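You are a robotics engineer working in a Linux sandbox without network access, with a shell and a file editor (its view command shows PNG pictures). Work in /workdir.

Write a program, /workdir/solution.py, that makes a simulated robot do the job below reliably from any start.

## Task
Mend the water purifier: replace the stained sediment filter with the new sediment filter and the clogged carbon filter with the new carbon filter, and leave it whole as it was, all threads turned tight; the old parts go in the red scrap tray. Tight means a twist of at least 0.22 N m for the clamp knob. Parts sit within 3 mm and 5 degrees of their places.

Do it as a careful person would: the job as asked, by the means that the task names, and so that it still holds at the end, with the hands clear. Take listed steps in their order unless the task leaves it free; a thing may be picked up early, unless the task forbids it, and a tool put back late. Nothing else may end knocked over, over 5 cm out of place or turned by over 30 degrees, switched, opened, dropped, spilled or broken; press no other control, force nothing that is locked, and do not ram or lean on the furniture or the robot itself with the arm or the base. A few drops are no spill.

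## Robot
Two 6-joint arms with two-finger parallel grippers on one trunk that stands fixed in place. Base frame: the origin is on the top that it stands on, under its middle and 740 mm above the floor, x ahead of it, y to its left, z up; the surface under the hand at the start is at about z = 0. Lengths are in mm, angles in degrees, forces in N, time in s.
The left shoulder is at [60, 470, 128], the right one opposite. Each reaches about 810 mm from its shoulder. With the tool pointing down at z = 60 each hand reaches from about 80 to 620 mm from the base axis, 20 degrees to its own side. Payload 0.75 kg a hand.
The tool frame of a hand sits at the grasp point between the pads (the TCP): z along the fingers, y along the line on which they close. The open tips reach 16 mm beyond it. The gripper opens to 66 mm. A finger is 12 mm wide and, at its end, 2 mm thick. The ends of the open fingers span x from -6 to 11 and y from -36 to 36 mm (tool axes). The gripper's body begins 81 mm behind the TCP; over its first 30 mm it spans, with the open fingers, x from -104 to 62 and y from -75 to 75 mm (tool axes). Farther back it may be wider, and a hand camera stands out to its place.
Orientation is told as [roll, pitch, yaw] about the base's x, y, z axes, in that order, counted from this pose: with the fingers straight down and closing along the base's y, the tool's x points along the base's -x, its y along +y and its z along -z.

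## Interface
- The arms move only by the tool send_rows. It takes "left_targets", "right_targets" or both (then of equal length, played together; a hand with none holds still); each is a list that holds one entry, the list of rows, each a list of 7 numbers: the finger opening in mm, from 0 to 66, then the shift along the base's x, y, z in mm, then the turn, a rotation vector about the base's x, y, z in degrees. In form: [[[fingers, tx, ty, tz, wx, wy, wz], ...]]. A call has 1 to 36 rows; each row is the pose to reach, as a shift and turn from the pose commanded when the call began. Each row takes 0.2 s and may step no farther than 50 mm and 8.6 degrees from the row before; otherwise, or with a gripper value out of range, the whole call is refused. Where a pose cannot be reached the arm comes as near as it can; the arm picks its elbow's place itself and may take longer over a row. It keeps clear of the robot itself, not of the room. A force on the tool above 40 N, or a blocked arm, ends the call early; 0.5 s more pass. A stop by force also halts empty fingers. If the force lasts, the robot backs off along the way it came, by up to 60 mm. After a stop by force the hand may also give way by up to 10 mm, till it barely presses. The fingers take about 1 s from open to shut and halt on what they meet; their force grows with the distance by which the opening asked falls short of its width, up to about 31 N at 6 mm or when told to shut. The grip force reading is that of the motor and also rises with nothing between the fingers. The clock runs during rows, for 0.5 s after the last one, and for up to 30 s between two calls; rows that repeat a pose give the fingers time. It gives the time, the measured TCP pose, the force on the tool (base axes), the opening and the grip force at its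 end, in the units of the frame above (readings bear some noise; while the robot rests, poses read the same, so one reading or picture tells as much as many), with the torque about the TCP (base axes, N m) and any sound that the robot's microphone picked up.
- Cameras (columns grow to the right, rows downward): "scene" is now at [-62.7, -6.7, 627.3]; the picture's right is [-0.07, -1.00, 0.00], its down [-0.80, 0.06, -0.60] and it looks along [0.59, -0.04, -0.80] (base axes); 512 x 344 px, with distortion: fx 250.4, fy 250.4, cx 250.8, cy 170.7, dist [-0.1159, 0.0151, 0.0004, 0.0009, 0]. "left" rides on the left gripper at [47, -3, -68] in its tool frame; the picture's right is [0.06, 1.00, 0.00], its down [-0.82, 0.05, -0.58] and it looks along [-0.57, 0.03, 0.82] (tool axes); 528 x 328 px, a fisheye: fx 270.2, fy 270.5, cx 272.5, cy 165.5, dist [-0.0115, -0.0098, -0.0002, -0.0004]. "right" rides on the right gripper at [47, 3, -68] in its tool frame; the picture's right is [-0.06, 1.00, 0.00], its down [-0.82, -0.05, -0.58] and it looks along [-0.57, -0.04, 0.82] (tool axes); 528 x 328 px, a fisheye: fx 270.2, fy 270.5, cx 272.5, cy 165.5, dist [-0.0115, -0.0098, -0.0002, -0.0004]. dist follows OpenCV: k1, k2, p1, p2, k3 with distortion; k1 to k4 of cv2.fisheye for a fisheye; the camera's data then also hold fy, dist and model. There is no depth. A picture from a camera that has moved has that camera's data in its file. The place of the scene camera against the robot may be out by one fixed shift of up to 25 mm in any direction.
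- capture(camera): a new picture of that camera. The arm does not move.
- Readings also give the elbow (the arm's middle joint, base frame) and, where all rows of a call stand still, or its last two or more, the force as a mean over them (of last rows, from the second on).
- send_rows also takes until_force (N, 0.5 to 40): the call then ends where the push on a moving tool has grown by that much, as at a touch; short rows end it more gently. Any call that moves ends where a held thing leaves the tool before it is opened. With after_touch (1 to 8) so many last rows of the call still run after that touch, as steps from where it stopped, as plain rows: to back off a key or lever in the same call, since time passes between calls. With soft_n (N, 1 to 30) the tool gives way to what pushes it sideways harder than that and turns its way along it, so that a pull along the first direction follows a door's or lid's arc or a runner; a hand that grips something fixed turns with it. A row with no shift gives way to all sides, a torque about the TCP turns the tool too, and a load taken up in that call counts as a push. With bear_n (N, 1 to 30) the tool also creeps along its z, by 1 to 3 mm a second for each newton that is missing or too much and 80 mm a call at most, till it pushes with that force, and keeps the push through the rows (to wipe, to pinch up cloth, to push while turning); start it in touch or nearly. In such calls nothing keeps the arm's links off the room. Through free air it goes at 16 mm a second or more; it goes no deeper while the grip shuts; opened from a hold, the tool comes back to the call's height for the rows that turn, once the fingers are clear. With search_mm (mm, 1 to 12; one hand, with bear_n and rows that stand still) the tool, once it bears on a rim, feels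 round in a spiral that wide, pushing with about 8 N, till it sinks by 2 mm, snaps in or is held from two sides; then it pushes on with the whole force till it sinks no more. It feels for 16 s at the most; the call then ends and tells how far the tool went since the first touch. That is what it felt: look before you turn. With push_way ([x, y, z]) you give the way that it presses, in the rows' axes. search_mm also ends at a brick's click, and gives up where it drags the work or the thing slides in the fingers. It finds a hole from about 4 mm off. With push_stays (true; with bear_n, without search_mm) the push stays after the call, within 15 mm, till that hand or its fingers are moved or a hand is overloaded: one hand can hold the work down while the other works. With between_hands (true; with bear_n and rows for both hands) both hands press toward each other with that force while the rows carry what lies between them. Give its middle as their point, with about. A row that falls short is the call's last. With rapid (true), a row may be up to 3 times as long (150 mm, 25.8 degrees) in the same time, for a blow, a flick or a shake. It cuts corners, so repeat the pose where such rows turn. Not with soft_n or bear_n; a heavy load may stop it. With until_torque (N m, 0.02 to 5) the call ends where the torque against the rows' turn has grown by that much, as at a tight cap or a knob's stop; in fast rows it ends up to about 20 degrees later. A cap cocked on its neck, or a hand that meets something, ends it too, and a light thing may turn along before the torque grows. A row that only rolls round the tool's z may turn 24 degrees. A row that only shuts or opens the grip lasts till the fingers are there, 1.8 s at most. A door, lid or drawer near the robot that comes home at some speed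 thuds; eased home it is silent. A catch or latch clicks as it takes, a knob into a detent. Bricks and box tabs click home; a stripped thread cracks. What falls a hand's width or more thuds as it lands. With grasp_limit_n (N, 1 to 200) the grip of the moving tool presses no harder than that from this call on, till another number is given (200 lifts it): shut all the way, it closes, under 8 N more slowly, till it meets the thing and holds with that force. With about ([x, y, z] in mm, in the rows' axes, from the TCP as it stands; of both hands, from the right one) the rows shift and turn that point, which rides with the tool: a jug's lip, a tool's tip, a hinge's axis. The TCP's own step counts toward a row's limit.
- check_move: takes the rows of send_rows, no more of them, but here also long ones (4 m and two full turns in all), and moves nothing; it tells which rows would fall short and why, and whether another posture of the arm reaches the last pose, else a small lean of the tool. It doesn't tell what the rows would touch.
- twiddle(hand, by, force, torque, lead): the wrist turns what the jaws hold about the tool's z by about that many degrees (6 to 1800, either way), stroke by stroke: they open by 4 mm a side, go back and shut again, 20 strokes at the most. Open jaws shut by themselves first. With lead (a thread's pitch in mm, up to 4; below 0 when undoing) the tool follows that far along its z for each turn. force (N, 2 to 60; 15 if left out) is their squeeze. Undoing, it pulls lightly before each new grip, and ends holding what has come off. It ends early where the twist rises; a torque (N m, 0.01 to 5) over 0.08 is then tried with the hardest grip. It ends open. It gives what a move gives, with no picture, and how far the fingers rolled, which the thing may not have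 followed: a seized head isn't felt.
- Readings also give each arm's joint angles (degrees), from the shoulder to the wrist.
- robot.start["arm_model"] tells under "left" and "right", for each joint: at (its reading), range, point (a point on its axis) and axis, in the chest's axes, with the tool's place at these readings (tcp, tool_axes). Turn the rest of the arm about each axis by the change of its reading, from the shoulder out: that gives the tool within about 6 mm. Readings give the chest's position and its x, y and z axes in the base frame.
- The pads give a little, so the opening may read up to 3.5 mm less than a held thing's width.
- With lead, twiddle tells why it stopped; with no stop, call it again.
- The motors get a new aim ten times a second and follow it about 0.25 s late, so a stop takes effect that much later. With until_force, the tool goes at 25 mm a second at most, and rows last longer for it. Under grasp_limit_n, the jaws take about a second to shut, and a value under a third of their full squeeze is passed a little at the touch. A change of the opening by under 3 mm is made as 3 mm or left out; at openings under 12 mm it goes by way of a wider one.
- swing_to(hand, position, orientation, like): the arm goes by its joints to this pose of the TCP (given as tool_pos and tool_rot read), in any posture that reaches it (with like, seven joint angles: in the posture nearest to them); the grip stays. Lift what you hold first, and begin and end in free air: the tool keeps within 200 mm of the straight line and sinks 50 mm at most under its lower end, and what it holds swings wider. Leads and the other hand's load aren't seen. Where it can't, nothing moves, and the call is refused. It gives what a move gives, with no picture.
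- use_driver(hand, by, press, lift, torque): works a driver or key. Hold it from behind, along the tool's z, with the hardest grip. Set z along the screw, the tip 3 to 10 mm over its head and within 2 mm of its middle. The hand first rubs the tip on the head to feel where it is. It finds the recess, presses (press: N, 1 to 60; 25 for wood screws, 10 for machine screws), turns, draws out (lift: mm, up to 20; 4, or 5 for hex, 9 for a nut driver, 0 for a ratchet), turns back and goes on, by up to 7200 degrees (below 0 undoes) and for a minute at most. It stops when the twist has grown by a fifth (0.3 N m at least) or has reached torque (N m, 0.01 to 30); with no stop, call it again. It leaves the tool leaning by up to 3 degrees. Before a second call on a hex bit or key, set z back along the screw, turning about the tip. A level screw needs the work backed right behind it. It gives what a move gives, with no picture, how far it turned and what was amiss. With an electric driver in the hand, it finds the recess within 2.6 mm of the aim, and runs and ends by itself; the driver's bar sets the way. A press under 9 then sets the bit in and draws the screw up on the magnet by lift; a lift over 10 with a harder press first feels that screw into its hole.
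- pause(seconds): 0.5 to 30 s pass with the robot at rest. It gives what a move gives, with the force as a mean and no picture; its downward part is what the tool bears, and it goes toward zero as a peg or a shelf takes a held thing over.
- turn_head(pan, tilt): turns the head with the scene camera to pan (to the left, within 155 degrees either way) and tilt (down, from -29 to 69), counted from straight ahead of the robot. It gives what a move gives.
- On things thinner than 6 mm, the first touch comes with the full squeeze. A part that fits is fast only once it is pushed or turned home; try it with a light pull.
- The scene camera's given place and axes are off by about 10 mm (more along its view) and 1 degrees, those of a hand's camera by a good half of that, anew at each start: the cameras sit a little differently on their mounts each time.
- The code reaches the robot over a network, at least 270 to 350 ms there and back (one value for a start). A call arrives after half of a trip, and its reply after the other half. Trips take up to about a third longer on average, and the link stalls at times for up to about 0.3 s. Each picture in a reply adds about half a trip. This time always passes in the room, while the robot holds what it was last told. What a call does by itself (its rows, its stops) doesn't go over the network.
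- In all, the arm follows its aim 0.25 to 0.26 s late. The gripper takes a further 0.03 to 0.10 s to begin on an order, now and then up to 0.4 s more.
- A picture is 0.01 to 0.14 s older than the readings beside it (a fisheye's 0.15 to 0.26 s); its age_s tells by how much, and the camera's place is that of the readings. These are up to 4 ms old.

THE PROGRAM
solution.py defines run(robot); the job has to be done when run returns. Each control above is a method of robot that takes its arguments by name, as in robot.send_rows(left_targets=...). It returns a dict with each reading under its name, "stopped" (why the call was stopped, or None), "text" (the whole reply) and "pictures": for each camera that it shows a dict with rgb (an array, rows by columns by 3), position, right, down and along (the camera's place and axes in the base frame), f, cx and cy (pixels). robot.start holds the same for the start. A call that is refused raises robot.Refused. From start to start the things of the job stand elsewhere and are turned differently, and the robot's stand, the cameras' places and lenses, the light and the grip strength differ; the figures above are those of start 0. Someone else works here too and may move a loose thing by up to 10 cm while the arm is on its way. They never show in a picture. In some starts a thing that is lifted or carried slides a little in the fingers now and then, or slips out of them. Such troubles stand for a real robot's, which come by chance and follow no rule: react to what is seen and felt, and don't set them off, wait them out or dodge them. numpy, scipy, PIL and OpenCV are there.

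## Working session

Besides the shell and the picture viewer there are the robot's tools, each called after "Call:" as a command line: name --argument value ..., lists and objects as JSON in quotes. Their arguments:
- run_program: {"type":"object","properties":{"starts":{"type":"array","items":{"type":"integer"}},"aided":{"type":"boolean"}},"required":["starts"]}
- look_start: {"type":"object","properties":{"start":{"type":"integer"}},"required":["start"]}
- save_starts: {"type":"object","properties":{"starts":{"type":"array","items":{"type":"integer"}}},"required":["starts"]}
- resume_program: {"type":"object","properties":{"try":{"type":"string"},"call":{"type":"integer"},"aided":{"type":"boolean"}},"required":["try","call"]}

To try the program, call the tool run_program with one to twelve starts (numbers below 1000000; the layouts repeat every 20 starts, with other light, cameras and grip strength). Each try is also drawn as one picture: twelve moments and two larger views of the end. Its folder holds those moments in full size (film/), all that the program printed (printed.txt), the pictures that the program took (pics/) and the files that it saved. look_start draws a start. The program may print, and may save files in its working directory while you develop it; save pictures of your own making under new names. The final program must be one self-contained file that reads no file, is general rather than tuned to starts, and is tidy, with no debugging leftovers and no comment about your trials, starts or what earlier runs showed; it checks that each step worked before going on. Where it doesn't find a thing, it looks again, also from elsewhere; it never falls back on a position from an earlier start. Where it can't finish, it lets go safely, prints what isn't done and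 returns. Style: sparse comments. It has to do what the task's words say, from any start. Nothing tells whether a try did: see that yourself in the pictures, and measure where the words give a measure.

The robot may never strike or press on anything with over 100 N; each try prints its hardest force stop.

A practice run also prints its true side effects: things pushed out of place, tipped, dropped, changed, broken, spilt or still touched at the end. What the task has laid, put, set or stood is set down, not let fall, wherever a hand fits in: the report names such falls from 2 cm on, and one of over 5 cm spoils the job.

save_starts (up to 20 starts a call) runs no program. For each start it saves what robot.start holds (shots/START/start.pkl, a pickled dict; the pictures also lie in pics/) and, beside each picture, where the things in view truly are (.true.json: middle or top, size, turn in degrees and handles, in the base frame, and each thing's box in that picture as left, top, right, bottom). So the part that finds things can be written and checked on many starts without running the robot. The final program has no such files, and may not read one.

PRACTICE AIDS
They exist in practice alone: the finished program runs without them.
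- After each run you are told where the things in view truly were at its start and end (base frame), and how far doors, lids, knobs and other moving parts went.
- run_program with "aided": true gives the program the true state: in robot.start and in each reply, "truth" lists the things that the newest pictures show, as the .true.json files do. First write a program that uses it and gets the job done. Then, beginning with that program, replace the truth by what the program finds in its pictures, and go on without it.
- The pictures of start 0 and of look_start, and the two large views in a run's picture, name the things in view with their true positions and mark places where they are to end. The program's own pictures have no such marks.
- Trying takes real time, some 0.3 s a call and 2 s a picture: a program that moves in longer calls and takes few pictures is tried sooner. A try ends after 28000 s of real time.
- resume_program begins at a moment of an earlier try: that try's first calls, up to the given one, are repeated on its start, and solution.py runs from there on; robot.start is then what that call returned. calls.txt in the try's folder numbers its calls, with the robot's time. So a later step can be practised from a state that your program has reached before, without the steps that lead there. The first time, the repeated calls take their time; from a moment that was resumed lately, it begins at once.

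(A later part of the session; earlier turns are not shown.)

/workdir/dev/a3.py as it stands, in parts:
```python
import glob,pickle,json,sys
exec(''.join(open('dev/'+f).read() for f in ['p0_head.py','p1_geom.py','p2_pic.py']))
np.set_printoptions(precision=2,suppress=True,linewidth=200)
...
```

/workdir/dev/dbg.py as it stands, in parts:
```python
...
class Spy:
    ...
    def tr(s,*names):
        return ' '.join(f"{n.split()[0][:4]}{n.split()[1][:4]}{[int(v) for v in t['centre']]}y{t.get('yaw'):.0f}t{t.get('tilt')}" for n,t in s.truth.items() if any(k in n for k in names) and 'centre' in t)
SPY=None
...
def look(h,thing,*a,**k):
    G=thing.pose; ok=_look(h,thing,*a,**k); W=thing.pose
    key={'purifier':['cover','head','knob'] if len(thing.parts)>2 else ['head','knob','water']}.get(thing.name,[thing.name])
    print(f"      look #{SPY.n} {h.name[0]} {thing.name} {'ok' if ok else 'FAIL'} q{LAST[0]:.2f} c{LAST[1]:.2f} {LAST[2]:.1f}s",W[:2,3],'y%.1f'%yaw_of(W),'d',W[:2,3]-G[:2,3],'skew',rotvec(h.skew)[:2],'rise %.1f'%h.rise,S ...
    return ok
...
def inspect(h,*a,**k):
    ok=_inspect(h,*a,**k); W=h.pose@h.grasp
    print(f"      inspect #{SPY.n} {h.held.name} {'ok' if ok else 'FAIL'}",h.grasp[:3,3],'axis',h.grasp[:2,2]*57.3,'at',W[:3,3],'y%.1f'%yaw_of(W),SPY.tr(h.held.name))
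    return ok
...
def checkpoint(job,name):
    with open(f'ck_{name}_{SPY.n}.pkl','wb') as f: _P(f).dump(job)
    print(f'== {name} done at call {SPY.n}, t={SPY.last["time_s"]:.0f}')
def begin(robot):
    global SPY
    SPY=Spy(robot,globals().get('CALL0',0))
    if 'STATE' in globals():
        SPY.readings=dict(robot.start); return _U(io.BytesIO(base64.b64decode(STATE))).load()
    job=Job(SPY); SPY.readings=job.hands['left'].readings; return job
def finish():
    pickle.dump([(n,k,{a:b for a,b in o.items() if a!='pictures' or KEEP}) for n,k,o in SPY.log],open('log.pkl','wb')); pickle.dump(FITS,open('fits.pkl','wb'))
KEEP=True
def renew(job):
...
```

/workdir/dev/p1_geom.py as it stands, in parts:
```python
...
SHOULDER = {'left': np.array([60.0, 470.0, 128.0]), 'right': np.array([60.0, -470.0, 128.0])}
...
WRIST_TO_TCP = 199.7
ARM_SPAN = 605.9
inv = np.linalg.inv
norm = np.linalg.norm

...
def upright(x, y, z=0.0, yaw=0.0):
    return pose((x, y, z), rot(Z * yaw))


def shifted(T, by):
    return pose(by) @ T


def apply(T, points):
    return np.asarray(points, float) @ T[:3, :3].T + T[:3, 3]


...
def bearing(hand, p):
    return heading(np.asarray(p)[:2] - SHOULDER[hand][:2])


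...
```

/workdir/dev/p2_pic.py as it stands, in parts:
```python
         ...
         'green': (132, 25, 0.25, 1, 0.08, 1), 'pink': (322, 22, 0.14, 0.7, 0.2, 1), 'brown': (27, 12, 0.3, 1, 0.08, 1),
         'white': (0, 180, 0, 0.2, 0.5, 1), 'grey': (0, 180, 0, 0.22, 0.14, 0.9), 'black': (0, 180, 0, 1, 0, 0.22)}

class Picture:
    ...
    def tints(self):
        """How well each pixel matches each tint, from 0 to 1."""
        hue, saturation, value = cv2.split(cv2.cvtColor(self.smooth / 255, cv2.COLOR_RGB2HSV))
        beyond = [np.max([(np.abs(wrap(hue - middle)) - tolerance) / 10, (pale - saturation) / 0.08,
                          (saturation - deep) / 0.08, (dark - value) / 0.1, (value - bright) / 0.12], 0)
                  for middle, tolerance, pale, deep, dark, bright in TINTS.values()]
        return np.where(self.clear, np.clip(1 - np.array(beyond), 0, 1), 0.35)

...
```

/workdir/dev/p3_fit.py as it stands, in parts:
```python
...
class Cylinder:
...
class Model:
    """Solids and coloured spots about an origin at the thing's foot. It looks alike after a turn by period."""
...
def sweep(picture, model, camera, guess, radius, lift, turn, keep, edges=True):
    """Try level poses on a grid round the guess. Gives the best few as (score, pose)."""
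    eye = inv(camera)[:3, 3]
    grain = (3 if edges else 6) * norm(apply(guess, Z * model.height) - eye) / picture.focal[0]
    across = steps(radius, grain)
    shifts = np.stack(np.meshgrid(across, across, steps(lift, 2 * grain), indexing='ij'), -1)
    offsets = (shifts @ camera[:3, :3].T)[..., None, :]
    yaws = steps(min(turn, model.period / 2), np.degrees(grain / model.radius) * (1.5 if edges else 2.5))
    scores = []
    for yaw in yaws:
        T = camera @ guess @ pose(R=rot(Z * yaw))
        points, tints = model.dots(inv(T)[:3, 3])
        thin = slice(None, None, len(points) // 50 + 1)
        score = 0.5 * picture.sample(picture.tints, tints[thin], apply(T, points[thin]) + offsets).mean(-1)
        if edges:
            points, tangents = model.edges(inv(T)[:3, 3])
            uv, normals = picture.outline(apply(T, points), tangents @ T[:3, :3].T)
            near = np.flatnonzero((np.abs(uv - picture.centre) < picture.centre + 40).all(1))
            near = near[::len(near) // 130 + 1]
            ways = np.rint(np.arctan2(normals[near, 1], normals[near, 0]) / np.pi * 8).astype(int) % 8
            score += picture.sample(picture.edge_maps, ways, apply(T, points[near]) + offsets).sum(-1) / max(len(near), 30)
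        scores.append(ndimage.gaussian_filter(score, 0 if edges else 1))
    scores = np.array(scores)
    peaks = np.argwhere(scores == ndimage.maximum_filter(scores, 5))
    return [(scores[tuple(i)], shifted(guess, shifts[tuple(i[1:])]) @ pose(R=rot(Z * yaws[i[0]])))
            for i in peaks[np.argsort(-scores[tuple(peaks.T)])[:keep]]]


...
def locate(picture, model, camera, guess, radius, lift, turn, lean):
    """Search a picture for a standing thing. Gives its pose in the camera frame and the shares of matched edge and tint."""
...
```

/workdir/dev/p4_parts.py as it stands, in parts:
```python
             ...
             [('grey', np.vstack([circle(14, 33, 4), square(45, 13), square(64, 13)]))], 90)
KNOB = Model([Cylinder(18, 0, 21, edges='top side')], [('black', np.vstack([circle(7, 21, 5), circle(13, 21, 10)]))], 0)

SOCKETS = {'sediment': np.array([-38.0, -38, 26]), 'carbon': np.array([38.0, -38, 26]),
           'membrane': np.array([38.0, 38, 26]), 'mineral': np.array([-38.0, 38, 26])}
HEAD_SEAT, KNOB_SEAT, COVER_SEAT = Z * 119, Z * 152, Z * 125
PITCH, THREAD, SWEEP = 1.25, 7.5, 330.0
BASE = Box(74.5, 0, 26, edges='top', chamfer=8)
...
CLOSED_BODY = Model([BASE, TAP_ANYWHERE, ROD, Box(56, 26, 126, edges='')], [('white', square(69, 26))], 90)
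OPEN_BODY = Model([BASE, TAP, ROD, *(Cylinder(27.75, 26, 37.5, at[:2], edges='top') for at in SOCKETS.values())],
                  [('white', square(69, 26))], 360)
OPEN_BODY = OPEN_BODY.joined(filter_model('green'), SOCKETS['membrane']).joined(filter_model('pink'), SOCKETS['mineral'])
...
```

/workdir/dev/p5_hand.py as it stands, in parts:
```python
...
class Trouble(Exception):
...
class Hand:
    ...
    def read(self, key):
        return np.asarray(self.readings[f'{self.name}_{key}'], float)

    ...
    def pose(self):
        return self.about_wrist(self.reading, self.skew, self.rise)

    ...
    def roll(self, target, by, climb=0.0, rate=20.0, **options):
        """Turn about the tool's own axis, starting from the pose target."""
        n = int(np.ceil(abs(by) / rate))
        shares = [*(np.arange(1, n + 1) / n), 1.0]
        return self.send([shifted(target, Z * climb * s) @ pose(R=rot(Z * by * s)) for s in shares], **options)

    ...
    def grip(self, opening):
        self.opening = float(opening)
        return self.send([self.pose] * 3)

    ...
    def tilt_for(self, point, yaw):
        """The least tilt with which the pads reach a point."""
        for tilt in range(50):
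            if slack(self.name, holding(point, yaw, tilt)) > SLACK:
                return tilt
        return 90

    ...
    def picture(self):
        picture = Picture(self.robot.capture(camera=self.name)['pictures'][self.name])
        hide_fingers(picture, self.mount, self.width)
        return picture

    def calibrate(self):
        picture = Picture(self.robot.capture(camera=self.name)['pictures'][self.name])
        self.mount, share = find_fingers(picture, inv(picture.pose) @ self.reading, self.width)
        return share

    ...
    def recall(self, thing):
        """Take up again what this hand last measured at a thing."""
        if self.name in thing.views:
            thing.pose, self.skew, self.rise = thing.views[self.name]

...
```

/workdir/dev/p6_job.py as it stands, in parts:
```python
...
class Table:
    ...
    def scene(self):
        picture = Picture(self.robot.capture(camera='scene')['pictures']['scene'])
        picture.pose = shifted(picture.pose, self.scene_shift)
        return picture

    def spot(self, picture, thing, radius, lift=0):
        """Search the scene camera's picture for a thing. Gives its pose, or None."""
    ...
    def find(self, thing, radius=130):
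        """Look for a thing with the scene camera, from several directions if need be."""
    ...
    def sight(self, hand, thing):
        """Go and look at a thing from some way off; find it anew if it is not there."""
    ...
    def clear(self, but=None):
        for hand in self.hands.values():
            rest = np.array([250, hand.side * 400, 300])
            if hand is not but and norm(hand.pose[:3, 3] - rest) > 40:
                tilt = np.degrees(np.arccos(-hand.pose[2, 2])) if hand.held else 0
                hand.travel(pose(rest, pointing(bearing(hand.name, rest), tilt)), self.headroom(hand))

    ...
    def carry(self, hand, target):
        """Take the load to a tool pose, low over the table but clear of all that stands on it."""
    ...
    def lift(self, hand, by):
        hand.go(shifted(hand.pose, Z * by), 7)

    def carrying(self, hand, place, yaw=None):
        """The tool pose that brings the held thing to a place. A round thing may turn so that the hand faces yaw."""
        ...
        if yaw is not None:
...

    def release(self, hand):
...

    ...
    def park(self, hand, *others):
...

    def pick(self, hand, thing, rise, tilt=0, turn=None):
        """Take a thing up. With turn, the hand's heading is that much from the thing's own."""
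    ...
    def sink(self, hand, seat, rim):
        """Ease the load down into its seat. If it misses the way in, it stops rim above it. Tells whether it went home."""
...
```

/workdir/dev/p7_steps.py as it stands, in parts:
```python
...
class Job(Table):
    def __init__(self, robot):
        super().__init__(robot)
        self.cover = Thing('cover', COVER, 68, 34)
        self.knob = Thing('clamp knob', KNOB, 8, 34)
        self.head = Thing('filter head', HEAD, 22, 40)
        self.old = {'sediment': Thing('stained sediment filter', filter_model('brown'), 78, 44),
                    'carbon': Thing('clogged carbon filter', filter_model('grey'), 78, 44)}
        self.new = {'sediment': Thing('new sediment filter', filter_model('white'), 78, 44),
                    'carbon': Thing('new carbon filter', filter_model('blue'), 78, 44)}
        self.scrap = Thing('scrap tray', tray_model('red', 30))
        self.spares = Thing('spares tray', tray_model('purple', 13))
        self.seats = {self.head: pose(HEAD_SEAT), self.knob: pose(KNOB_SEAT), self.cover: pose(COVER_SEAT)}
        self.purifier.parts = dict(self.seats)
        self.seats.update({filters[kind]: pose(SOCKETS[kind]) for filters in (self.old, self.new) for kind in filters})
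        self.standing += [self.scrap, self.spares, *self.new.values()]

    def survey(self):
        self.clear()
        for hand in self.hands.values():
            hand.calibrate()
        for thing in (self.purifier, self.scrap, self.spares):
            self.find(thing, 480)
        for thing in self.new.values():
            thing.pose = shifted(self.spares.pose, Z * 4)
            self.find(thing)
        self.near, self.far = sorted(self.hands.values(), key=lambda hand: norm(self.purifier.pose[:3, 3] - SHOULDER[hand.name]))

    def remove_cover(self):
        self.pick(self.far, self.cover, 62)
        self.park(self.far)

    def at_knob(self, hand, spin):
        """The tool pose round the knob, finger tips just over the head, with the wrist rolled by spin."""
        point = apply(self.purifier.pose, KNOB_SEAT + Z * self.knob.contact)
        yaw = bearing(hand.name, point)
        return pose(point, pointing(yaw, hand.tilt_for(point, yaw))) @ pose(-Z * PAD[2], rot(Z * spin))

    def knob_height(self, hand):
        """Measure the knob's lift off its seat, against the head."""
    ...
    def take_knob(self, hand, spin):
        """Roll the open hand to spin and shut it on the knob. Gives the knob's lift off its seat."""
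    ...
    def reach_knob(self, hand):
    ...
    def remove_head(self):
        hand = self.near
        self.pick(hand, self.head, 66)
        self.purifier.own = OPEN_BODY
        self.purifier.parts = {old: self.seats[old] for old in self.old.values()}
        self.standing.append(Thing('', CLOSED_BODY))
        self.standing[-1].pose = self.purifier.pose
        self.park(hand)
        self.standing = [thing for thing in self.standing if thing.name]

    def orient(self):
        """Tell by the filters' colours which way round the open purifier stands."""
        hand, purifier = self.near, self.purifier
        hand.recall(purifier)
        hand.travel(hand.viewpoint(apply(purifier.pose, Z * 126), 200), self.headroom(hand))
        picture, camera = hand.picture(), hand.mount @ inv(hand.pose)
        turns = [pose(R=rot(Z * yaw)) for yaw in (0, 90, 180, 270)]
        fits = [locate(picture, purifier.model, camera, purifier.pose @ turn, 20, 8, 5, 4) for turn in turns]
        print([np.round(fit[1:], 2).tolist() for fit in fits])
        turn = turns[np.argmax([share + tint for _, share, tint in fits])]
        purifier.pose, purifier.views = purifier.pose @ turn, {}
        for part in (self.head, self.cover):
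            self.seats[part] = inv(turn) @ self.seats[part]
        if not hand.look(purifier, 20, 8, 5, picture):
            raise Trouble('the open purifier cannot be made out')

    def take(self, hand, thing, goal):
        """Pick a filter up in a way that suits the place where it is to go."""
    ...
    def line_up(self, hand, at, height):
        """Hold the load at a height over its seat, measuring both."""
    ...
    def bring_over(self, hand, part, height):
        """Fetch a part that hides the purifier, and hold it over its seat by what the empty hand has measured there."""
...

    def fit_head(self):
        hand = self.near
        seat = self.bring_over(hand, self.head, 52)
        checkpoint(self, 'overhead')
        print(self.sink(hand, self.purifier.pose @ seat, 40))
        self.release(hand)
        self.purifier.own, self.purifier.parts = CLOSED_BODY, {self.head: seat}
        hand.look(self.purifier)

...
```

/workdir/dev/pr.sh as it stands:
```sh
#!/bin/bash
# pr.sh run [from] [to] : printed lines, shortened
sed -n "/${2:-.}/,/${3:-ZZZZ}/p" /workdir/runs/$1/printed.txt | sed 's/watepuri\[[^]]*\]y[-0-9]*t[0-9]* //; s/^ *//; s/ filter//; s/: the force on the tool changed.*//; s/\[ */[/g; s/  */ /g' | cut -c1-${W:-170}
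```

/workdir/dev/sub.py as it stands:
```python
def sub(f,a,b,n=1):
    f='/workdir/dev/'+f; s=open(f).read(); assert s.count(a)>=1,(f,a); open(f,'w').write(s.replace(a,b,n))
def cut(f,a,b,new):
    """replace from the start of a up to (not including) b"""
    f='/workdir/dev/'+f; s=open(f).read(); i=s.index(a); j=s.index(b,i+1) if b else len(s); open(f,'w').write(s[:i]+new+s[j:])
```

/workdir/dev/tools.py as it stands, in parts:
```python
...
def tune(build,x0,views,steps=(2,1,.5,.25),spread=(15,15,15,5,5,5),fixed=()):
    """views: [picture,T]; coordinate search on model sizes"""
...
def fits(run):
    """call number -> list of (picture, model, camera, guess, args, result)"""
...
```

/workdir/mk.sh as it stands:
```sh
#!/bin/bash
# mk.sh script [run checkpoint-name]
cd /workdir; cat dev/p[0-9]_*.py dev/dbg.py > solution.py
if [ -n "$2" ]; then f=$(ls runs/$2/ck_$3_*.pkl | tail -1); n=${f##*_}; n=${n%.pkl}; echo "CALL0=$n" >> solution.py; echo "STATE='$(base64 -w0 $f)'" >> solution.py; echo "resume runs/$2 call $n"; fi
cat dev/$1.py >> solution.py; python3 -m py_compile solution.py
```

View /workdir/v/m.png

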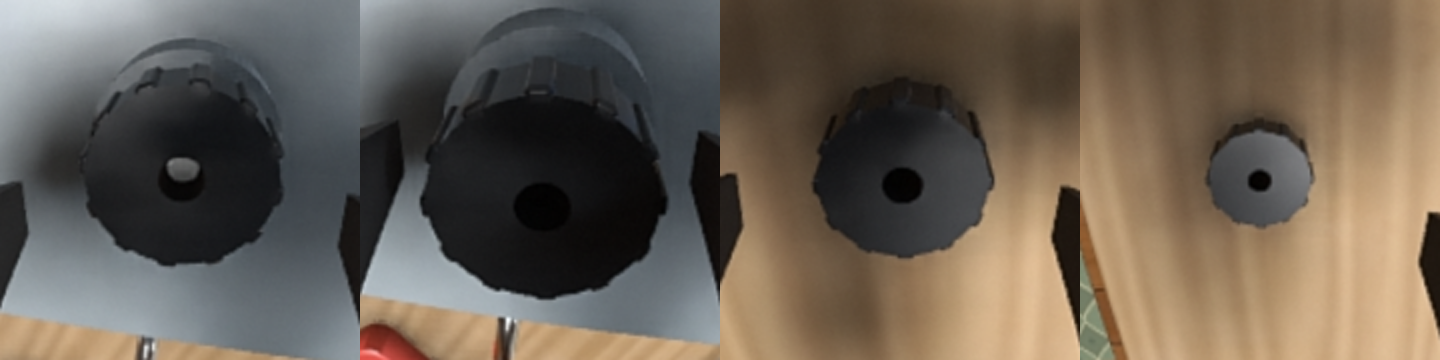

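```bash
cd /workdir; cat > /tmp/s.py <<'E'
exec(open('/workdir/dev/sub.py').read())
sub('p2_pic.py',"'black': (0, 180, 0, 1, 0, 0.22)}","'black': (0, 180, 0, 0.35, 0, 0.6)}")
sub('p2_pic.py',"""        beyond = [np.max""","""        saturation = saturation * np.minimum(value / 0.15, 1)
        beyond = [np.max""")
sub('p4_parts.py',"""KNOB = Model([Cylinder(18, 0, 21, edges='top side')], [(""","""KNOB = Model([Cylinder(18, 0, 21, edges='top side'), Cylinder(4.2, 21, 21, edges='top', solid=False)],
             [(""")
sub('p3_fit.py',"""        scores.append(ndimage""","""        score *= guess[0, 3] + shifts[..., 0] > TABLE_EDGE
        scores.append(ndimage""")
sub('p1_geom.py',"ARM_SPAN = 605.9\n","ARM_SPAN = 605.9\nTABLE_EDGE = -30.0\n")
E
python3 /tmp/s.py; cat > /tmp/k.py <<'E'
exec(open('/workdir/dev/tools.py').read())
F=fits('018_start14'); G=fits('023_start14')
for FF,n in ((F,121),(G,305),(G,310),(G,316),(G,322)):
    p,m,cam,g,args,o=FF[n][-1]
    T,s,c=locate(p,KNOB,cam,g,*args); print(n,(inv(cam)@T)[:3,3],s,c,args)
views=[[F[121][-1][0],F[121][-1][5][0]],[G[305][-1][0],G[305][-1][5][0]]]
tune(lambda r,h,rh: Model([Cylinder(r, 0, h, edges='top side'), Cylinder(rh, h, h, edges='top', solid=False)],KNOB.spots,0),dict(r=18,h=21,rh=4.2),views,steps=(.5,.25),fixed=('r',),spread=(15,15,15,1,1,.01))
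E
python3 /tmp/k.py; ./mk.sh e17 022_start14 headon
```

```text
121 [ 19.69 208.8   -0.21] 0.7335221336889524 1.0 (12, 6, 4, 1)
305 [ 22.38 209.34  -2.72] 0.8335985466491869 1.0 (55, 15, 8, 1.5)
310 [ 14.75 224.5   -0.  ] 0.9131224744595987 1.0 (130, 0, 180, 1)
316 [ 14.8 224.4   0. ] 0.9090642030031207 1.0 (130, 0, 180, 1)
322 [ 14.79 224.48   0.  ] 0.9081963365640813 1.0 (130, 0, 180, 1)
0.5 {'r': 18, 'h': 24.5, 'rh': 4.2} 0.8113
0.25 {'r': 18, 'h': 24.75, 'rh': 4.2} 0.8142
resume runs/022_start14 call 301
```

Call:
resume_program --try "runs/022_start14" --call 301 --aided true

```text
start 14: the program ran to its end; ended at 1067 s after 93 calls; force stops 0; side effects: wp knob is still touched; picture: runs/024_start14/film.png
truly, at the start (base frame, mm): water purifier middle [304.0, -10.0, 83.0], turned -70.0 degrees; new sediment filter middle [364.0, 335.0, 54.0], turned 40.0 degrees; new carbon filter middle [383.0, 266.0, 54.0], turned -89.0 degrees; purifier cover middle [295.0, 16.0, 164.0], turned -70.0 degrees; stained sediment filter middle [246.0, 39.0, 76.0], turned -70.0 degrees; clogged carbon filter middle [272.0, -33.0, 76.0], turned -70.0 degrees; scrap top [324.0, -313.0, 4.0], turned -116.0 degrees; red scrap tray middle [324.0, -313.0, 15.0], turned -116.0 degrees; purple spares tray middle [382.0, 302.0, 7.0], turned -89.0 degrees; purifier leaflet middle [603.0, -51.0, 133.0], turned -88.0 degrees
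truly, at the end (base frame, mm): water purifier middle [304.0, -10.0, 83.0], turned -70.0 degrees; new sediment filter middle [246.0, 39.0, 76.0], turned 73.0 degrees; new carbon filter middle [271.0, -32.0, 76.0], turned -124.0 degrees; filter head middle [295.0, 17.0, 136.0], turned -71.0 degrees; purifier cover middle [34.0, -210.0, 39.0], turned -78.0 degrees; clamp knob middle [295.0, 16.0, 163.0], turned 138.0 degrees; stained sediment filter middle [368.0, -302.0, 54.0], turned -178.0 degrees; clogged carbon filter middle [291.0, -329.0, 54.0], turned -148.0 degrees; scrap top [324.0, -313.0, 4.0], turned -116.0 degrees; red scrap tray middle [324.0, -313.0, 15.0], turned -116.0 degrees; purifier leaflet middle [603.0, -51.0, 133.0], turned -88.0 degrees; purple spares tray middle [382.0, 302.0, 7.0], turned -89.0 degrees
7  13.7 172.9] z [  0.7  -1.2 -57.3] q6 -164.6 F [-1.   0.2  1.5] Tz 0.11 w 34.9
      look #362 l purifier ok q0.80 c1.00 0.5s [297.6  14.6] y-71.8 d [0.5 0.7] skew [-0.6 -1.3] rise -3.6 watepuri[304, -10, 83]y-70t0 filthead[295, 17, 136]y-71t0 clamknob[295, 16, 167]y42t0
      look #366 l purifier ok q0.81 c1.00 0.4s [297.4  14.5] y-71.9 d [-0.2 -0.1] skew [-0.6 -1.3] rise -3.8 watepuri[304, -10, 83]y-70t0 filthead[295, 17, 136]y-71t0 clamknob[295, 16, 167]y42t0
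height 2.568226811737162 2.753136554966744
    pre #367 t986 left [297.7  14.2 169.6] z [ -0.1  -0.1 -57.3] q6 164.7 F [ 2.8 -5.7  0.7] Tz 0.03 w 33.0
    turned #368 t992 left [297.8  14.1 167.9] z [  0.5  -0.7 -57.3] q6 -164.8 F [ 2.7 -5.8  5.3] Tz 0.12 w 32.5
      look #371 l purifier ok q0.78 c1.00 0.4s [297.4  14.4] y-71.9 d [ 0.  -0.1] skew [-0.7 -1.3] rise -3.7 watepuri[304, -10, 83]y-70t0 filthead[295, 17, 136]y-71t0 clamknob[295, 16, 166]y69t0
      look #375 l purifier ok q0.81 c1.00 0.4s [297.   14.9] y-71.8 d [-0.3  0.5] skew [-0.7 -1.2] rise -3.7 watepuri[304, -10, 83]y-70t0 filthead[295, 17, 136]y-71t0 clamknob[295, 16, 166]y69t0
height 1.3703868081312294 1.5106816833519474
    pre #376 t1013 left [297.1  14.  175.2] z [  0.1  -0.2 -57.3] q6 164.8 F [ 0.4 -0.6  0.5] Tz 0.00 w 33.6
    turned #377 t1020 left [298.1  13.4 173.7] z [  0.9  -1.2 -57.3] q6 -165.1 F [-0.5  1.5  1.1] Tz 0.14 w 32.5
      look #380 l purifier ok q0.81 c1.00 0.6s [297.6  14.7] y-72.0 d [ 0.6 -0.2] skew [-0.6 -1.3] rise -3.7 watepuri[304, -10, 83]y-70t0 filthead[295, 17, 136]y-71t0 clamknob[295, 16, 164]y107t0
      look #384 l purifier ok q0.80 c1.00 0.4s [297.3  14.9] y-72.0 d [-0.4  0.2] skew [-0.7 -1.2] rise -3.6 watepuri[304, -10, 83]y-70t0 filthead[295, 17, 136]y-71t0 clamknob[295, 16, 164]y107t0
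height 0.20587611130537198 0.2905342457415827
    pre #385 t1040 left [296.9  15.  172.9] z [ -0.1   0.  -57.3] q6 164.9 F [ 0.2 -0.2  0.8] Tz -0.08 w 34.6
    turned #386 t1045 left [296.8  15.1 171.6] z [  0.4  -0.7 -57.3] q6 -164.6 F [-1.9  4.1  2.3] Tz 0.11 w 34.6
      look #389 l purifier ok q0.80 c1.00 0.3s [297.3  14.9] y-72.1 d [-0.  0.] skew [-0.6 -1.3] rise -3.9 watepuri[304, -10, 83]y-70t0 filthead[295, 17, 136]y-71t0 clamknob[295, 16, 163]y138t0
      look #393 l purifier ok q0.80 c1.00 0.4s [297.4  14.7] y-71.9 d [ 0.1 -0.2] skew [-0.6 -1.3] rise -3.6 watepuri[304, -10, 83]y-70t0 filthead[295, 17, 136]y-71t0 clamknob[295, 16, 163]y138t0
height -0.9283276028145337
== last done at call 394, t=1066
```

```bash
cd /workdir; dev/pr.sh 024_start14 | sed 's/filthead\[[^]]*\]y[-0-9]*t[0-9]* //' | head -48
```

```text
look #305 l clamp knob ok q0.84 c1.00 0.3s [22.8 209.2] y-17.1 d [1.3 -0.8] skew [-0.1 -0.4] rise -5.5 clamknob[18, 207, 11]y-94t0
look #307 l clamp knob ok q0.73 c1.00 0.3s [22.2 205.7] y-17.1 d [-0.6 -3.5] skew [0.1 -0.9] rise -5.9 clamknob[18, 207, 11]y-94t0
look #310 l clamp knob ok q0.74 c1.00 0.3s [19.6 204.5] y-17.1 d [-2.6 -1.2] skew [-0.5 -1.2] rise -4.3 clamknob[18, 207, 11]y-94t0
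look #313 l clamp knob ok q0.77 c1.00 0.2s [19. 202.] y-17.1 d [-0.6 -2.4] skew [-0.5 -1.8] rise -3.9 clamknob[18, 207, 11]y-94t0
close_in #313 t837 left [19. 199.4 21.5] z [-0.1 -0.8 -57.3] q6 1.1 F [0.4 -4.6 -0.9] Tz 0.00 w 54.0
seize #314 t840 left [19.1 199.5 21.5] z [-0. -0.8 -57.3] q6 1.2 F [0.4 -2.9 -0.2] Tz -0.05 w 34.9
lift #315 t842 left [19. 203.4 38.9] z [-0.1 0.1 -57.3] q6 0.9 F [-0.2 -0.2 -4.2] Tz -0.03 w 34.9
inspect #316 clamp knob ok [2.9 0.3 21.4] axis [-1.1 -0.5] at [19.7 206.3 17.5] y-17.0 clamknob[18, 211, 28]y-94t1
carry #317 t848 left [295.1 8.9 210.1] z [0.2 -1.3 -57.3] q6 -0.2 F [-6.4 11.8 -5.9] Tz -0.10 w 34.9
look #318 l purifier ok q0.75 c1.00 2.1s [296.8 18.2] y-71.8 d [-0.7 0.2] skew [-0.5 -0.8] rise -3.2 clamknob[291, 10, 200]y-60t2
inspect #321 clamp knob ok [2.7 0.2 21.7] axis [-1. -0.2] at [297.9 19.4 171.1] y18.8 clamknob[296, 19, 182]y-59t1
look #321 l purifier ok q0.87 c1.00 0.4s [296.5 18.1] y-71.7 d [-0.3 -0.1] skew [-0.5 -0.8] rise -3.8 clamknob[296, 19, 182]y-59t1
inspect #324 clamp knob ok [2.6 0.2 21.8] axis [-0.7 -0.1] at [295.4 19.2 174.5] y18.6 clamknob[293, 18, 186]y-59t1
look #324 l purifier ok q0.84 c1.00 0.3s [297. 18.8] y-71.8 d [0.5 0.7] skew [-0.4 -0.7] rise -3.4 clamknob[293, 18, 186]y-59t1
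inspect #327 clamp knob ok [2.4 0.1 22.1] axis [-0.5 0.1] at [297.6 18.9 177. ] y18.9 clamknob[295, 18, 189]y-59t2
look #327 l purifier ok q0.80 c1.00 0.3s [297.3 18.8] y-71.8 d [0.3 -0. ] skew [-0.4 -0.7] rise -3.5 clamknob[295, 18, 189]y-59t2
== overknob done at call 327, t=874
10 3 0.0 0.0 {} [1.6 -0.6 -1.1]
bear -1.1 #328 t878 left [298.2 15.3 180.5] z [0.4 -1.1 -57.3] q6 0.0 F [6. -11.6 6.7] Tz -0.01 w 34.9
True
inspect #329 clamp knob ok [2.9 0.3 21.8] axis [-2.5 -0.7] at [297.2 17.6 158.6] y18.7 clamknob[295, 16, 170]y-59t0
look #329 l purifier ok q0.83 c1.00 0.4s [297.3 18.3] y-71.8 d [0. -0.5] skew [-0.4 -0.8] rise -3.8 clamknob[295, 16, 170]y-59t0
left [0.8 -0.3 -1.2]
== knobon done at call 330, t=881
look #332 l purifier ok q0.71 c1.00 0.5s [297.3 12.5] y-72.4 d [0. -5.8] skew [-0.9 -1.7] rise -3.1 clamknob[295, 16, 170]y-59t0
look #336 l purifier ok q0.74 c1.00 0.6s [298.5 13.4] y-72.0 d [1.1 0.9] skew [-0.5 -1.7] rise -3.5 clamknob[295, 16, 170]y-59t0
height 5.871194881384895 7.5
pre #337 t899 left [298. 13.5 170.5] z [0.2 0.4 -57.3] q6 164.9 F [-3. 5.4 -0.1] Tz 0.02 w 32.5
turned #338 t903 left [298. 13.3 169. ] z [0.8 -0.1 -57.3] q6 -164.7 F [-1.4 1.8 0.3] Tz 0.13 w 32.1
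look #341 l purifier ok q0.75 c1.00 0.4s [297.9 13.6] y-71.9 d [-0.6 0.2] skew [-0.6 -1.5] rise -3.5 clamknob[295, 16, 169]y-25t0
look #345 l purifier ok q0.81 c1.00 0.5s [298.1 13.9] y-72.0 d [0.2 0.3] skew [-0.6 -1.5] rise -3.7 clamknob[295, 16, 169]y-25t0
look #349 l purifier ok q0.80 c1.00 0.5s [297.5 13.7] y-72.0 d [-0.6 -0.2] skew [-0.7 -1.5] rise -3.5 clamknob[295, 16, 169]y-25t0
height 5.002515866624009 5.535597440692442
pre #350 t937 left [297.4 13.7 174.1] z [-0.1 -0.1 -57.3] q6 165.1 F [3.3 -5.7 3.7] Tz 0.02 w 34.6
turned #351 t942 left [298.2 12.6 173.2] z [0.5 -1. -57.3] q6 -164.6 F [4.2 -8.5 7.5] Tz 0.10 w 33.4
look #354 l purifier ok q0.77 c1.00 0.5s [297.3 13.9] y-72.1 d [-0.2 0.2] skew [-0.7 -1.4] rise -3.8 clamknob[295, 16, 168]y12t0
look #357 l purifier ok q0.81 c1.00 0.4s [297. 13.9] y-71.8 d [-0.2 0. ] skew [-0.8 -1.4] rise -3.6 clamknob[295, 16, 168]y12t0
height 3.68721645627528 4.11905665365822
pre #358 t960 left [297.3 13.1 174.2] z [0.1 -0.2 -57.3] q6 165.0 F [3.3 -6.7 3.1] Tz -0.03 w 34.9
turned #359 t966 left [297.7 13.7 172.9] z [0.7 -1.2 -57.3] q6 -164.6 F [-1. 0.2 1.5] Tz 0.11 w 34.9
look #362 l purifier ok q0.80 c1.00 0.5s [297.6 14.6] y-71.8 d [0.5 0.7] skew [-0.6 -1.3] rise -3.6 clamknob[295, 16, 167]y42t0
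look #366 l purifier ok q0.81 c1.00 0.4s [297.4 14.5] y-71.9 d [-0.2 -0.1] skew [-0.6 -1.3] rise -3.8 clamknob[295, 16, 167]y42t0
height 2.568226811737162 2.753136554966744
pre #367 t986 left [297.7 14.2 169.6] z [-0.1 -0.1 -57.3] q6 164.7 F [2.8 -5.7 0.7] Tz 0.03 w 33.0
turned #368 t992 left [297.8 14.1 167.9] z [0.5 -0.7 -57.3] q6 -164.8 F [2.7 -5.8 5.3] Tz 0.12 w 32.5
look #371 l purifier ok q0.78 c1.00 0.4s [297.4 14.4] y-71.9 d [0. -0.1] skew [-0.7 -1.3] rise -3.7 clamknob[295, 16, 166]y69t0
look #375 l purifier ok q0.81 c1.00 0.4s [297. 14.9] y-71.8 d [-0.3 0.5] skew [-0.7 -1.2] rise -3.7 clamknob[295, 16, 166]y69t0
height 1.3703868081312294 1.5106816833519474
```

```bash
cd /workdir; cat > dev/e18.py <<'E'
def run(robot):
    job=begin(robot)
    try:
        h=job.near
        for k in range(28):
            by=40 if k<3 else 7
            r=h.roll(h.pose,by,0,rate=8); h.picture()
            print('q6 %.1f Tz %.3f'%(h.read('joint angles')[6],h.read('torque')[2]),h.read('contact_force'),h.width,h.read('grasp_force'),SPY.tr('knob','water','head'))
            if h.read('torque')[2]>0.62: break
        print(r['text'])
    finally: finish()
E
./mk.sh e18 024_start14 last
```

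```text
resume runs/024_start14 call 394
```

Call:
resume_program --try "runs/024_start14" --call 394 --aided true

```text
start 14: the program ran to its end; ended at 1116 s after 56 calls; force stops 0; side effects: wp knob is still touched; picture: runs/025_start14/film.png
truly, at the start (base frame, mm): water purifier middle [304.0, -10.0, 83.0], turned -70.0 degrees; new sediment filter middle [364.0, 335.0, 54.0], turned 40.0 degrees; new carbon filter middle [383.0, 266.0, 54.0], turned -89.0 degrees; purifier cover middle [295.0, 16.0, 164.0], turned -70.0 degrees; stained sediment filter middle [246.0, 39.0, 76.0], turned -70.0 degrees; clogged carbon filter middle [272.0, -33.0, 76.0], turned -70.0 degrees; scrap top [324.0, -313.0, 4.0], turned -116.0 degrees; red scrap tray middle [324.0, -313.0, 15.0], turned -116.0 degrees; purple spares tray middle [382.0, 302.0, 7.0], turned -89.0 degrees; purifier leaflet middle [603.0, -51.0, 133.0], turned -88.0 degrees
truly, at the end (base frame, mm): water purifier middle [304.0, -10.0, 83.0], turned -70.0 degrees; new sediment filter middle [246.0, 40.0, 76.0], turned 73.0 degrees; new carbon filter middle [271.0, -32.0, 76.0], turned -124.0 degrees; filter head middle [295.0, 17.0, 135.0], turned -71.0 degrees; purifier cover middle [34.0, -210.0, 39.0], turned -78.0 degrees; clamp knob middle [295.0, 16.0, 162.0], turned -159.0 degrees; stained sediment filter middle [368.0, -302.0, 54.0], turned -178.0 degrees; clogged carbon filter middle [291.0, -329.0, 54.0], turned -148.0 degrees; scrap top [324.0, -313.0, 4.0], turned -116.0 degrees; red scrap tray middle [324.0, -313.0, 15.0], turned -116.0 degrees; purifier leaflet middle [603.0, -51.0, 133.0], turned -88.0 degrees; purple spares tray middle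 [382.0, 302.0, 7.0], turned -89.0 degrees
 3.6 -8.   3. ] 33.6 32.9 watepuri[304, -10, 83]y-70t0 filthead[295, 17, 136]y-71t0 clamknob[295, 16, 163]y-76t0
q6 -52.4 Tz 0.100 [-0.6  1.3  0.3] 33.6 33.2 watepuri[304, -10, 83]y-70t0 filthead[295, 17, 136]y-71t0 clamknob[295, 16, 163]y-83t0
q6 -59.2 Tz 0.130 [ 5.  -8.7  4.3] 33.6 33.4 watepuri[304, -10, 83]y-70t0 filthead[295, 17, 136]y-71t0 clamknob[295, 16, 163]y-90t0
q6 -66.4 Tz 0.170 [ 1.7 -5.2  1.3] 33.6 33.3 watepuri[304, -10, 83]y-70t0 filthead[295, 17, 136]y-71t0 clamknob[295, 16, 163]y-97t0
q6 -73.1 Tz 0.170 [  5.5 -10.9   5.2] 33.6 32.6 watepuri[304, -10, 83]y-70t0 filthead[295, 17, 135]y-71t0 clamknob[295, 16, 162]y-104t0
q6 -80.1 Tz 0.190 [-1.6  3.1 -1. ] 33.6 32.8 watepuri[304, -10, 83]y-70t0 filthead[295, 17, 135]y-71t0 clamknob[295, 16, 162]y-111t0
q6 -86.9 Tz 0.240 [-0.7  3.8 -0.1] 33.6 33.1 watepuri[304, -10, 83]y-70t0 filthead[295, 17, 135]y-71t0 clamknob[295, 16, 162]y-118t0
q6 -94.1 Tz 0.290 [-1.3  1.1  0.3] 33.6 32.7 watepuri[304, -10, 83]y-70t0 filthead[295, 17, 135]y-71t0 clamknob[295, 16, 162]y-125t0
q6 -101.1 Tz 0.360 [-1.8  3.4 -0.2] 33.6 33.2 watepuri[304, -10, 83]y-70t0 filthead[295, 17, 135]y-71t0 clamknob[295, 16, 162]y-132t0
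q6 -107.9 Tz 0.420 [-3.1  4.  -1.5] 33.6 32.7 watepuri[304, -10, 83]y-70t0 filthead[295, 17, 135]y-71t0 clamknob[295, 16, 162]y-139t0
q6 -114.7 Tz 0.510 [ 1.7 -4.1 -0.2] 33.6 33.7 watepuri[304, -10, 83]y-70t0 filthead[295, 17, 135]y-71t0 clamknob[295, 16, 162]y-146t0
q6 -121.4 Tz 0.550 [ 1.  -4.3  0.3] 33.6 33.4 watepuri[304, -10, 83]y-70t0 filthead[295, 17, 135]y-71t0 clamknob[295, 16, 162]y-152t0
q6 -128.0 Tz 0.720 [ 3.5 -9.9  1.8] 33.6 32.9 watepuri[304, -10, 83]y-70t0 filthead[295, 17, 135]y-71t0 clamknob[295, 16, 162]y-159t0
time_s: 1115.8
left_tool_pos: [297.4, 19.7, 175.4]
left_tool_rot: [-1.4, 0.3, 169.5]
left_contact_force: [3.5, -9.9, 1.8]
left_torque: [-0.05, 0.11, 0.72]
left_gripper_width: 33.6
left_grasp_force: 32.9
left_joint angles: [62.7, 33.1, 0.0, 51.5, -1.2, 96.3, -128.0]
left_elbow: [157.9, 280.0, 346.9]
right_tool_pos: [266.1, -409.2, 305.8]
right_tool_rot: [-3.6, -3.9, 20.4]
right_contact_force: [0.2, -0.2, 0.6]
right_torque: [0.0, -0.01, 0.02]
right_gripper_width: 64.0
right_grasp_force: 0.0
right_joint angles: [19.8, -27.8, 0.0, 101.6, -3.7, 102.3, -1.4]
right_elbow: [-21.9, -500.0, 421.0]
left joints allow a turn about the tool's z of: [40.0, -300.0]
chest position: [-0.0, 0.0, 128.0]
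chest axes: [[1.0, 0.0, 0.0], [0.0, 1.0, 0.0], [0.0, 0.0, 1.0]]
head pan, tilt: [-2.4, 49.8]
```

```bash
cd /workdir; ls runs/025_start14 | head; cat > /tmp/k.py <<'E'
exec(open('/workdir/dev/tools.py').read())
for f in ('p5_hand','p6_job','p7_steps'): exec(open(f'/workdir/dev/{f}.py').read())
for s in range(20):
    st=pickle.load(open(f'/workdir/shots/{s}/start.pkl','rb'))
    tr=json.load(open(glob.glob(f'/workdir/shots/{s}/pics/*scene*.true.json')[0]))
    tr={t['name']:t for t in (tr if isinstance(tr,list) else tr['things'])}
    class R: start=st
    j=Job(R); p=Picture(st['pictures']['scene'])
    j.spot(p,j.purifier,480); T=j.spot(p,j.purifier,20,40)
    c=np.array([*tr['purifier cover']['centre'][:2],0]); sh=c-T[:3,3]
    out=[]
    for k in (0,1):
        q=Picture(st['pictures']['scene']); q.pose=shifted(q.pose,sh*k); e=[]
        for th,n in ((j.scrap,'red scrap tray'),(j.spares,'purple spares tray'),(j.new['sediment'],'new sediment filter'),(j.new['carbon'],'new carbon filter')):
            th.pose=upright(*tr[n]['centre'][:2],4 if 'new' in n else 0)
            ok=j.spot(q,th,70); e.append(int(norm(th.pose[:2,3]-tr[n]['centre'][:2])) if ok is not None else None)
        out.append(e)
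    print(s,c[:2],'reach',int(min(norm(c[:2]-S[:2]) for S in SHOULDER.values())),int(max(norm(c[:2]-S[:2]) for S in SHOULDER.values())),sh.round(),out)
E
time python3 /tmp/k.py
```

```text
calls.txt
film
film.png
fits.pkl
log.pkl
pics
printed.txt
solution.py
0 [264. -94.] reach 427 599 [1. 8. 7.] [[9, 18, 17, 15], [2, 7, 4, 3]]
1 [241.  -6.] reach 498 509 [-1. 15. 12.] [[6, 19, 23, 22], [5, 2, 2, 1]]
2 [229. -72.] reach 432 567 [-4.  1.  9.] [[11, 8, 8, 7], [7, 6, 8, 7]]
3 [356.  23.] reach 536 575 [  2. -24.  -9.] [[24, 29, 35, 30], [5, 2, 9, 5]]
4 [285.  84.] reach 446 597 [-16.  19.  24.] [[10, 35, 33, 30], [7, 4, 5, 3]]
5 [383.  22.] reach 552 588 [-2. 18.  5.] [[15, 24, 24, 21], [6, 7, 4, 2]]
6 [268.   1.] reach 513 514 [17.  2. -2.] [[15, 12, 10, 12], [2, 3, 4, 3]]
7 [267. -41.] reach 476 551 [ 4. 10.  6.] [[9, 20, 18, 17], [4, 1, 2, 2]]
8 [211.  17.] reach 477 509 [ 7. -7. 12.] [[24, 17, 13, 14], [3, 2, 2, 2]]
9 [303. -10.] reach 520 538 [  5. -18.  22.] [[47, 19, 16, 18], [4, 1, 5, 4]]
10 [229. -16.] reach 484 514 [ 20. -13.  23.] [[61, 34, 28, 31], [20, 2, 7, 4]]
11 [280. -51.] reach 473 565 [-15.  -8.  20.] [[25, 1, 9, 5], [6, 8, 9, 8]]
12 [214. -25.] reach 470 518 [ 4. -2. 13.] [[14, 25, 17, 18], [6, 10, 3, 3]]
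13 [216.  30.] reach 466 523 [ 6. 23. 21.] [[27, 52, 40, 40], [1, 1, 1, 0]]
14 [295.  16.] reach 511 539 [ 0. -8.  7.] [[11, 6, 7, 9], [5, 2, 1, 2]]
15 [341.  25.] reach 526 569 [ -4. -13.  31.] [[50, 6, 12, 14], [9, 7, 8, 6]]
16 [349.  77.] reach 487 618 [-3. -1. 30.] [[21, 23, 20, 18], [8, 1, 3, 3]]
17 [301. -67.] reach 469 588 [11. -1. 11.] [[24, 14, 11, 13], [5, 5, 8, 6]]
18 [333.  17.] reach 528 558 [3. 5. 8.] [[11, 10, 9, 9], [4, 3, 5, 3]]
19 [331. -51.] reach 499 587 [-0. 18.  4.] [[15, 22, 25, 23], [1, 8, 5, 4]]
real	0m53.815s
user	0m53.039s
sys	0m0.345s
```

```bash
cd /workdir; cat > /tmp/s.py <<'E'
exec(open('/workdir/dev/sub.py').read())
cut('p7_steps.py',"    def survey(self):","    def remove_cover",'''    def survey(self):
        """Find everything. What a hand's camera shows of the purifier corrects the scene camera's place."""
        purifier = self.purifier
        self.clear()
        for hand in self.hands.values():
            hand.calibrate()
        self.find(purifier, 480)
        self.near, self.far = sorted(self.hands.values(), key=lambda hand: norm(purifier.pose[:3, 3] - SHOULDER[hand.name]))
        self.sight(self.near, purifier)
        self.clear()
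        seen = self.spot(self.scene(), copy.copy(purifier), 70, 40)
        if seen is None or norm((purifier.pose - seen)[:3, 3] + self.scene_shift) > 55:
            raise Trouble('the cameras disagree about the purifier')
        self.scene_shift += (purifier.pose - seen)[:3, 3]
        for thing in (self.scrap, self.spares):
            self.find(thing, 480)
        for thing in self.new.values():
            thing.pose = shifted(self.spares.pose, Z * 4)
            self.find(thing)
        self.surveyed = True

''')
sub('p7_steps.py',"*self.new.values()]\n","*self.new.values()]\n        self.surveyed = self.oriented = self.tight = False\n")
sub('p7_steps.py',"""            raise Trouble('the open purifier cannot be made out')
""","""            raise Trouble('the open purifier cannot be made out')
        self.oriented = True
""")
cut('p7_steps.py',"        self.purifier.own = OPEN_BODY","    def orient",'''        self.purifier.own = STRIPPED_BODY
        self.park(hand)

''')
sub('p7_steps.py',"""        hand, purifier = self.near, self.purifier
        hand.recall(purifier)
""","""        hand, purifier = self.near, self.purifier
        purifier.own, purifier.parts = OPEN_BODY, {old: self.seats[old] for old in self.old.values()}
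        hand.recall(purifier)
""")
sub('p4_parts.py',"OPEN_BODY = Model(","STRIPPED_BODY = Model([*CLOSED_BODY.shapes[:3], *(Cylinder(22, 26, 126, at[:2], 'top') for at in SOCKETS.values())],\n                      CLOSED_BODY.spots, 90)\nOPEN_BODY = Model(")
cut('p7_steps.py',"    def fit_head(self):",None,'''    def fit(self, hand, part, height, rim):
        seat = self.bring_over(hand, part, height)
        if not self.sink(hand, self.purifier.pose @ seat, rim):
            raise Trouble(f'the {part.name} does not go on')
        self.release(hand)
        self.purifier.parts[part] = seat

    def fit_head(self):
        self.fit(self.near, self.head, 52, 40)
        self.purifier.own, self.purifier.parts = CLOSED_BODY, {self.head: self.purifier.parts[self.head]}
        self.near.look(self.purifier)

    def fit_cover(self):
        self.fit(self.far, self.cover, 55, 7)
        self.far.look(self.purifier)

    def fit_knob(self):
        hand, purifier, seat = self.near, self.purifier, pose(KNOB_SEAT + Z * THREAD)
        point = apply(purifier.pose @ seat, Z * self.knob.contact)
        yaw = bearing(hand.name, point)
        self.pick(hand, self.knob, 22, hand.tilt_for(point + Z * 15, yaw))
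        hand.inspect()
        hand.recall(purifier)
        at = lambda by: self.carrying(hand, purifier.pose @ shifted(seat, by), yaw)
        self.carry(hand, at(Z * 30))
        if not hand.look(purifier, 25, 10, 6):
            raise Trouble('the purifier is not where it was seen')
        self.line_up(hand, at, 15)
        if not self.sink(hand, purifier.pose @ seat, 6.5):
            raise Trouble('the clamp knob does not go onto its rod')
        hand.held, purifier.parts[self.knob] = None, seat
        hand.grip(52)

    def tighten(self):
        """Screw the knob down, then turn it on in small steps until its twist is well past tight."""
        hand, parts = self.near, self.purifier.parts
        if norm((hand.pose - self.at_knob(hand, 0))[:3, 3]) > 15:
            self.reach_knob(hand)
        twist = lambda: -hand.read('torque') @ hand.pose[:3, 2]
        running = [0.1]
        for _ in range(14):
            height = (self.take_knob(hand, -SWEEP / 2) + parts[self.knob][2, 3] - KNOB_SEAT[2]) / 2
            stopped = hand.roll(hand.pose, SWEEP, rate=20 if height > 2 else 12, bear_n=2, push_way=[0, 0, -1], until_torque=0.15)['stopped']
            height -= PITCH * (SWEEP / 2 - hand.read('joint angles')[6]) / 360
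            parts[self.knob] = pose(KNOB_SEAT + Z * max(height, 0))
            print('height', height, twist(), running)
            if not stopped:
                running.append(twist())
            while stopped and height < 2 and hand.read('joint angles')[6] > -SWEEP / 2:
                print('twist', twist(), hand.read('joint angles')[6])
                if twist() > np.median(running) + TWIST:
                    self.tight = True
                    break
                hand.roll(hand.pose, 7)
            hand.grip(52)
            if self.tight:
                hand.roll(shifted(hand.pose, Z * 40), 1)
                hand.roll(hand.pose, hand.read('joint angles')[6])
                return
        raise Trouble('the clamp knob does not get tight')

    def steps(self):
        """The steps in their order: what each achieves, whether that is so now, and how it is done."""
        fitted = lambda part: part in self.purifier.parts
        aside = lambda part: part in self.standing
        yield 'find the parts', lambda: self.surveyed, self.survey
        yield 'take the cover off', lambda: aside(self.cover), self.remove_cover
        yield 'unscrew the clamp knob', lambda: aside(self.knob), self.unscrew
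        yield 'take the filter head off', lambda: aside(self.head), self.remove_head
        yield 'find the old filters', lambda: self.oriented, self.orient
        for old, new in zip(self.old.values(), self.new.values()):
            yield f'scrap the {old.name}', lambda old=old: old in self.scrap.parts, functools.partial(self.discard, old)
            yield f'fit the {new.name}', functools.partial(fitted, new), functools.partial(self.insert, new)
        yield 'put the filter head back', lambda: fitted(self.head), self.fit_head
        yield 'put the clamp knob back', lambda: fitted(self.knob), self.fit_knob
        yield 'tighten the clamp knob', lambda: self.tight, self.tighten
        yield 'put the cover back', lambda: fitted(self.cover), self.fit_cover
''')
sub('p7_steps.py',"""                hand.roll(shifted(hand.pose, Z * 40), 1)
""","""                self.lift(hand, 40)
""")
sub('p4_parts.py',"PITCH, THREAD, SWEEP = 1.25, 7.5, 330.0","PITCH, THREAD, SWEEP, TWIST = 1.25, 7.5, 330.0, 0.3")
E
python3 /tmp/s.py
cat > dev/f1.py <<'E'
def run(robot):
    job=begin(robot)
    try:
        for i,(what,done,step) in enumerate(job.steps()):
            if i<globals().get('FIRST',0): continue
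            for attempt in range(2):
                try: step(); break
                except Trouble as e:
                    print('TROUBLE',what,e); checkpoint(job,'trouble%d'%i)
                    if isinstance(e,Slipped) or any(h.held for h in job.hands.values()) or attempt:
                        job.robot.pause(seconds=2); job.scene(); [h.picture() for h in job.hands.values()]; print(SPY.tr('')); return
                    for h in job.hands.values(): h.grip(66)
            checkpoint(job,'s%d'%i)
        job.clear()
        print('ALL DONE')
    finally: finish(); print('\n'*3+'.'*2500)
E
sed -i 's/^KEEP=True/KEEP=False/' dev/dbg.py; ./mk.sh f1; df -h /workdir | tail -1; du -sh runs
```

```text
/dev/vda        252G  2.1G   80G   3% /
674M	runs
```

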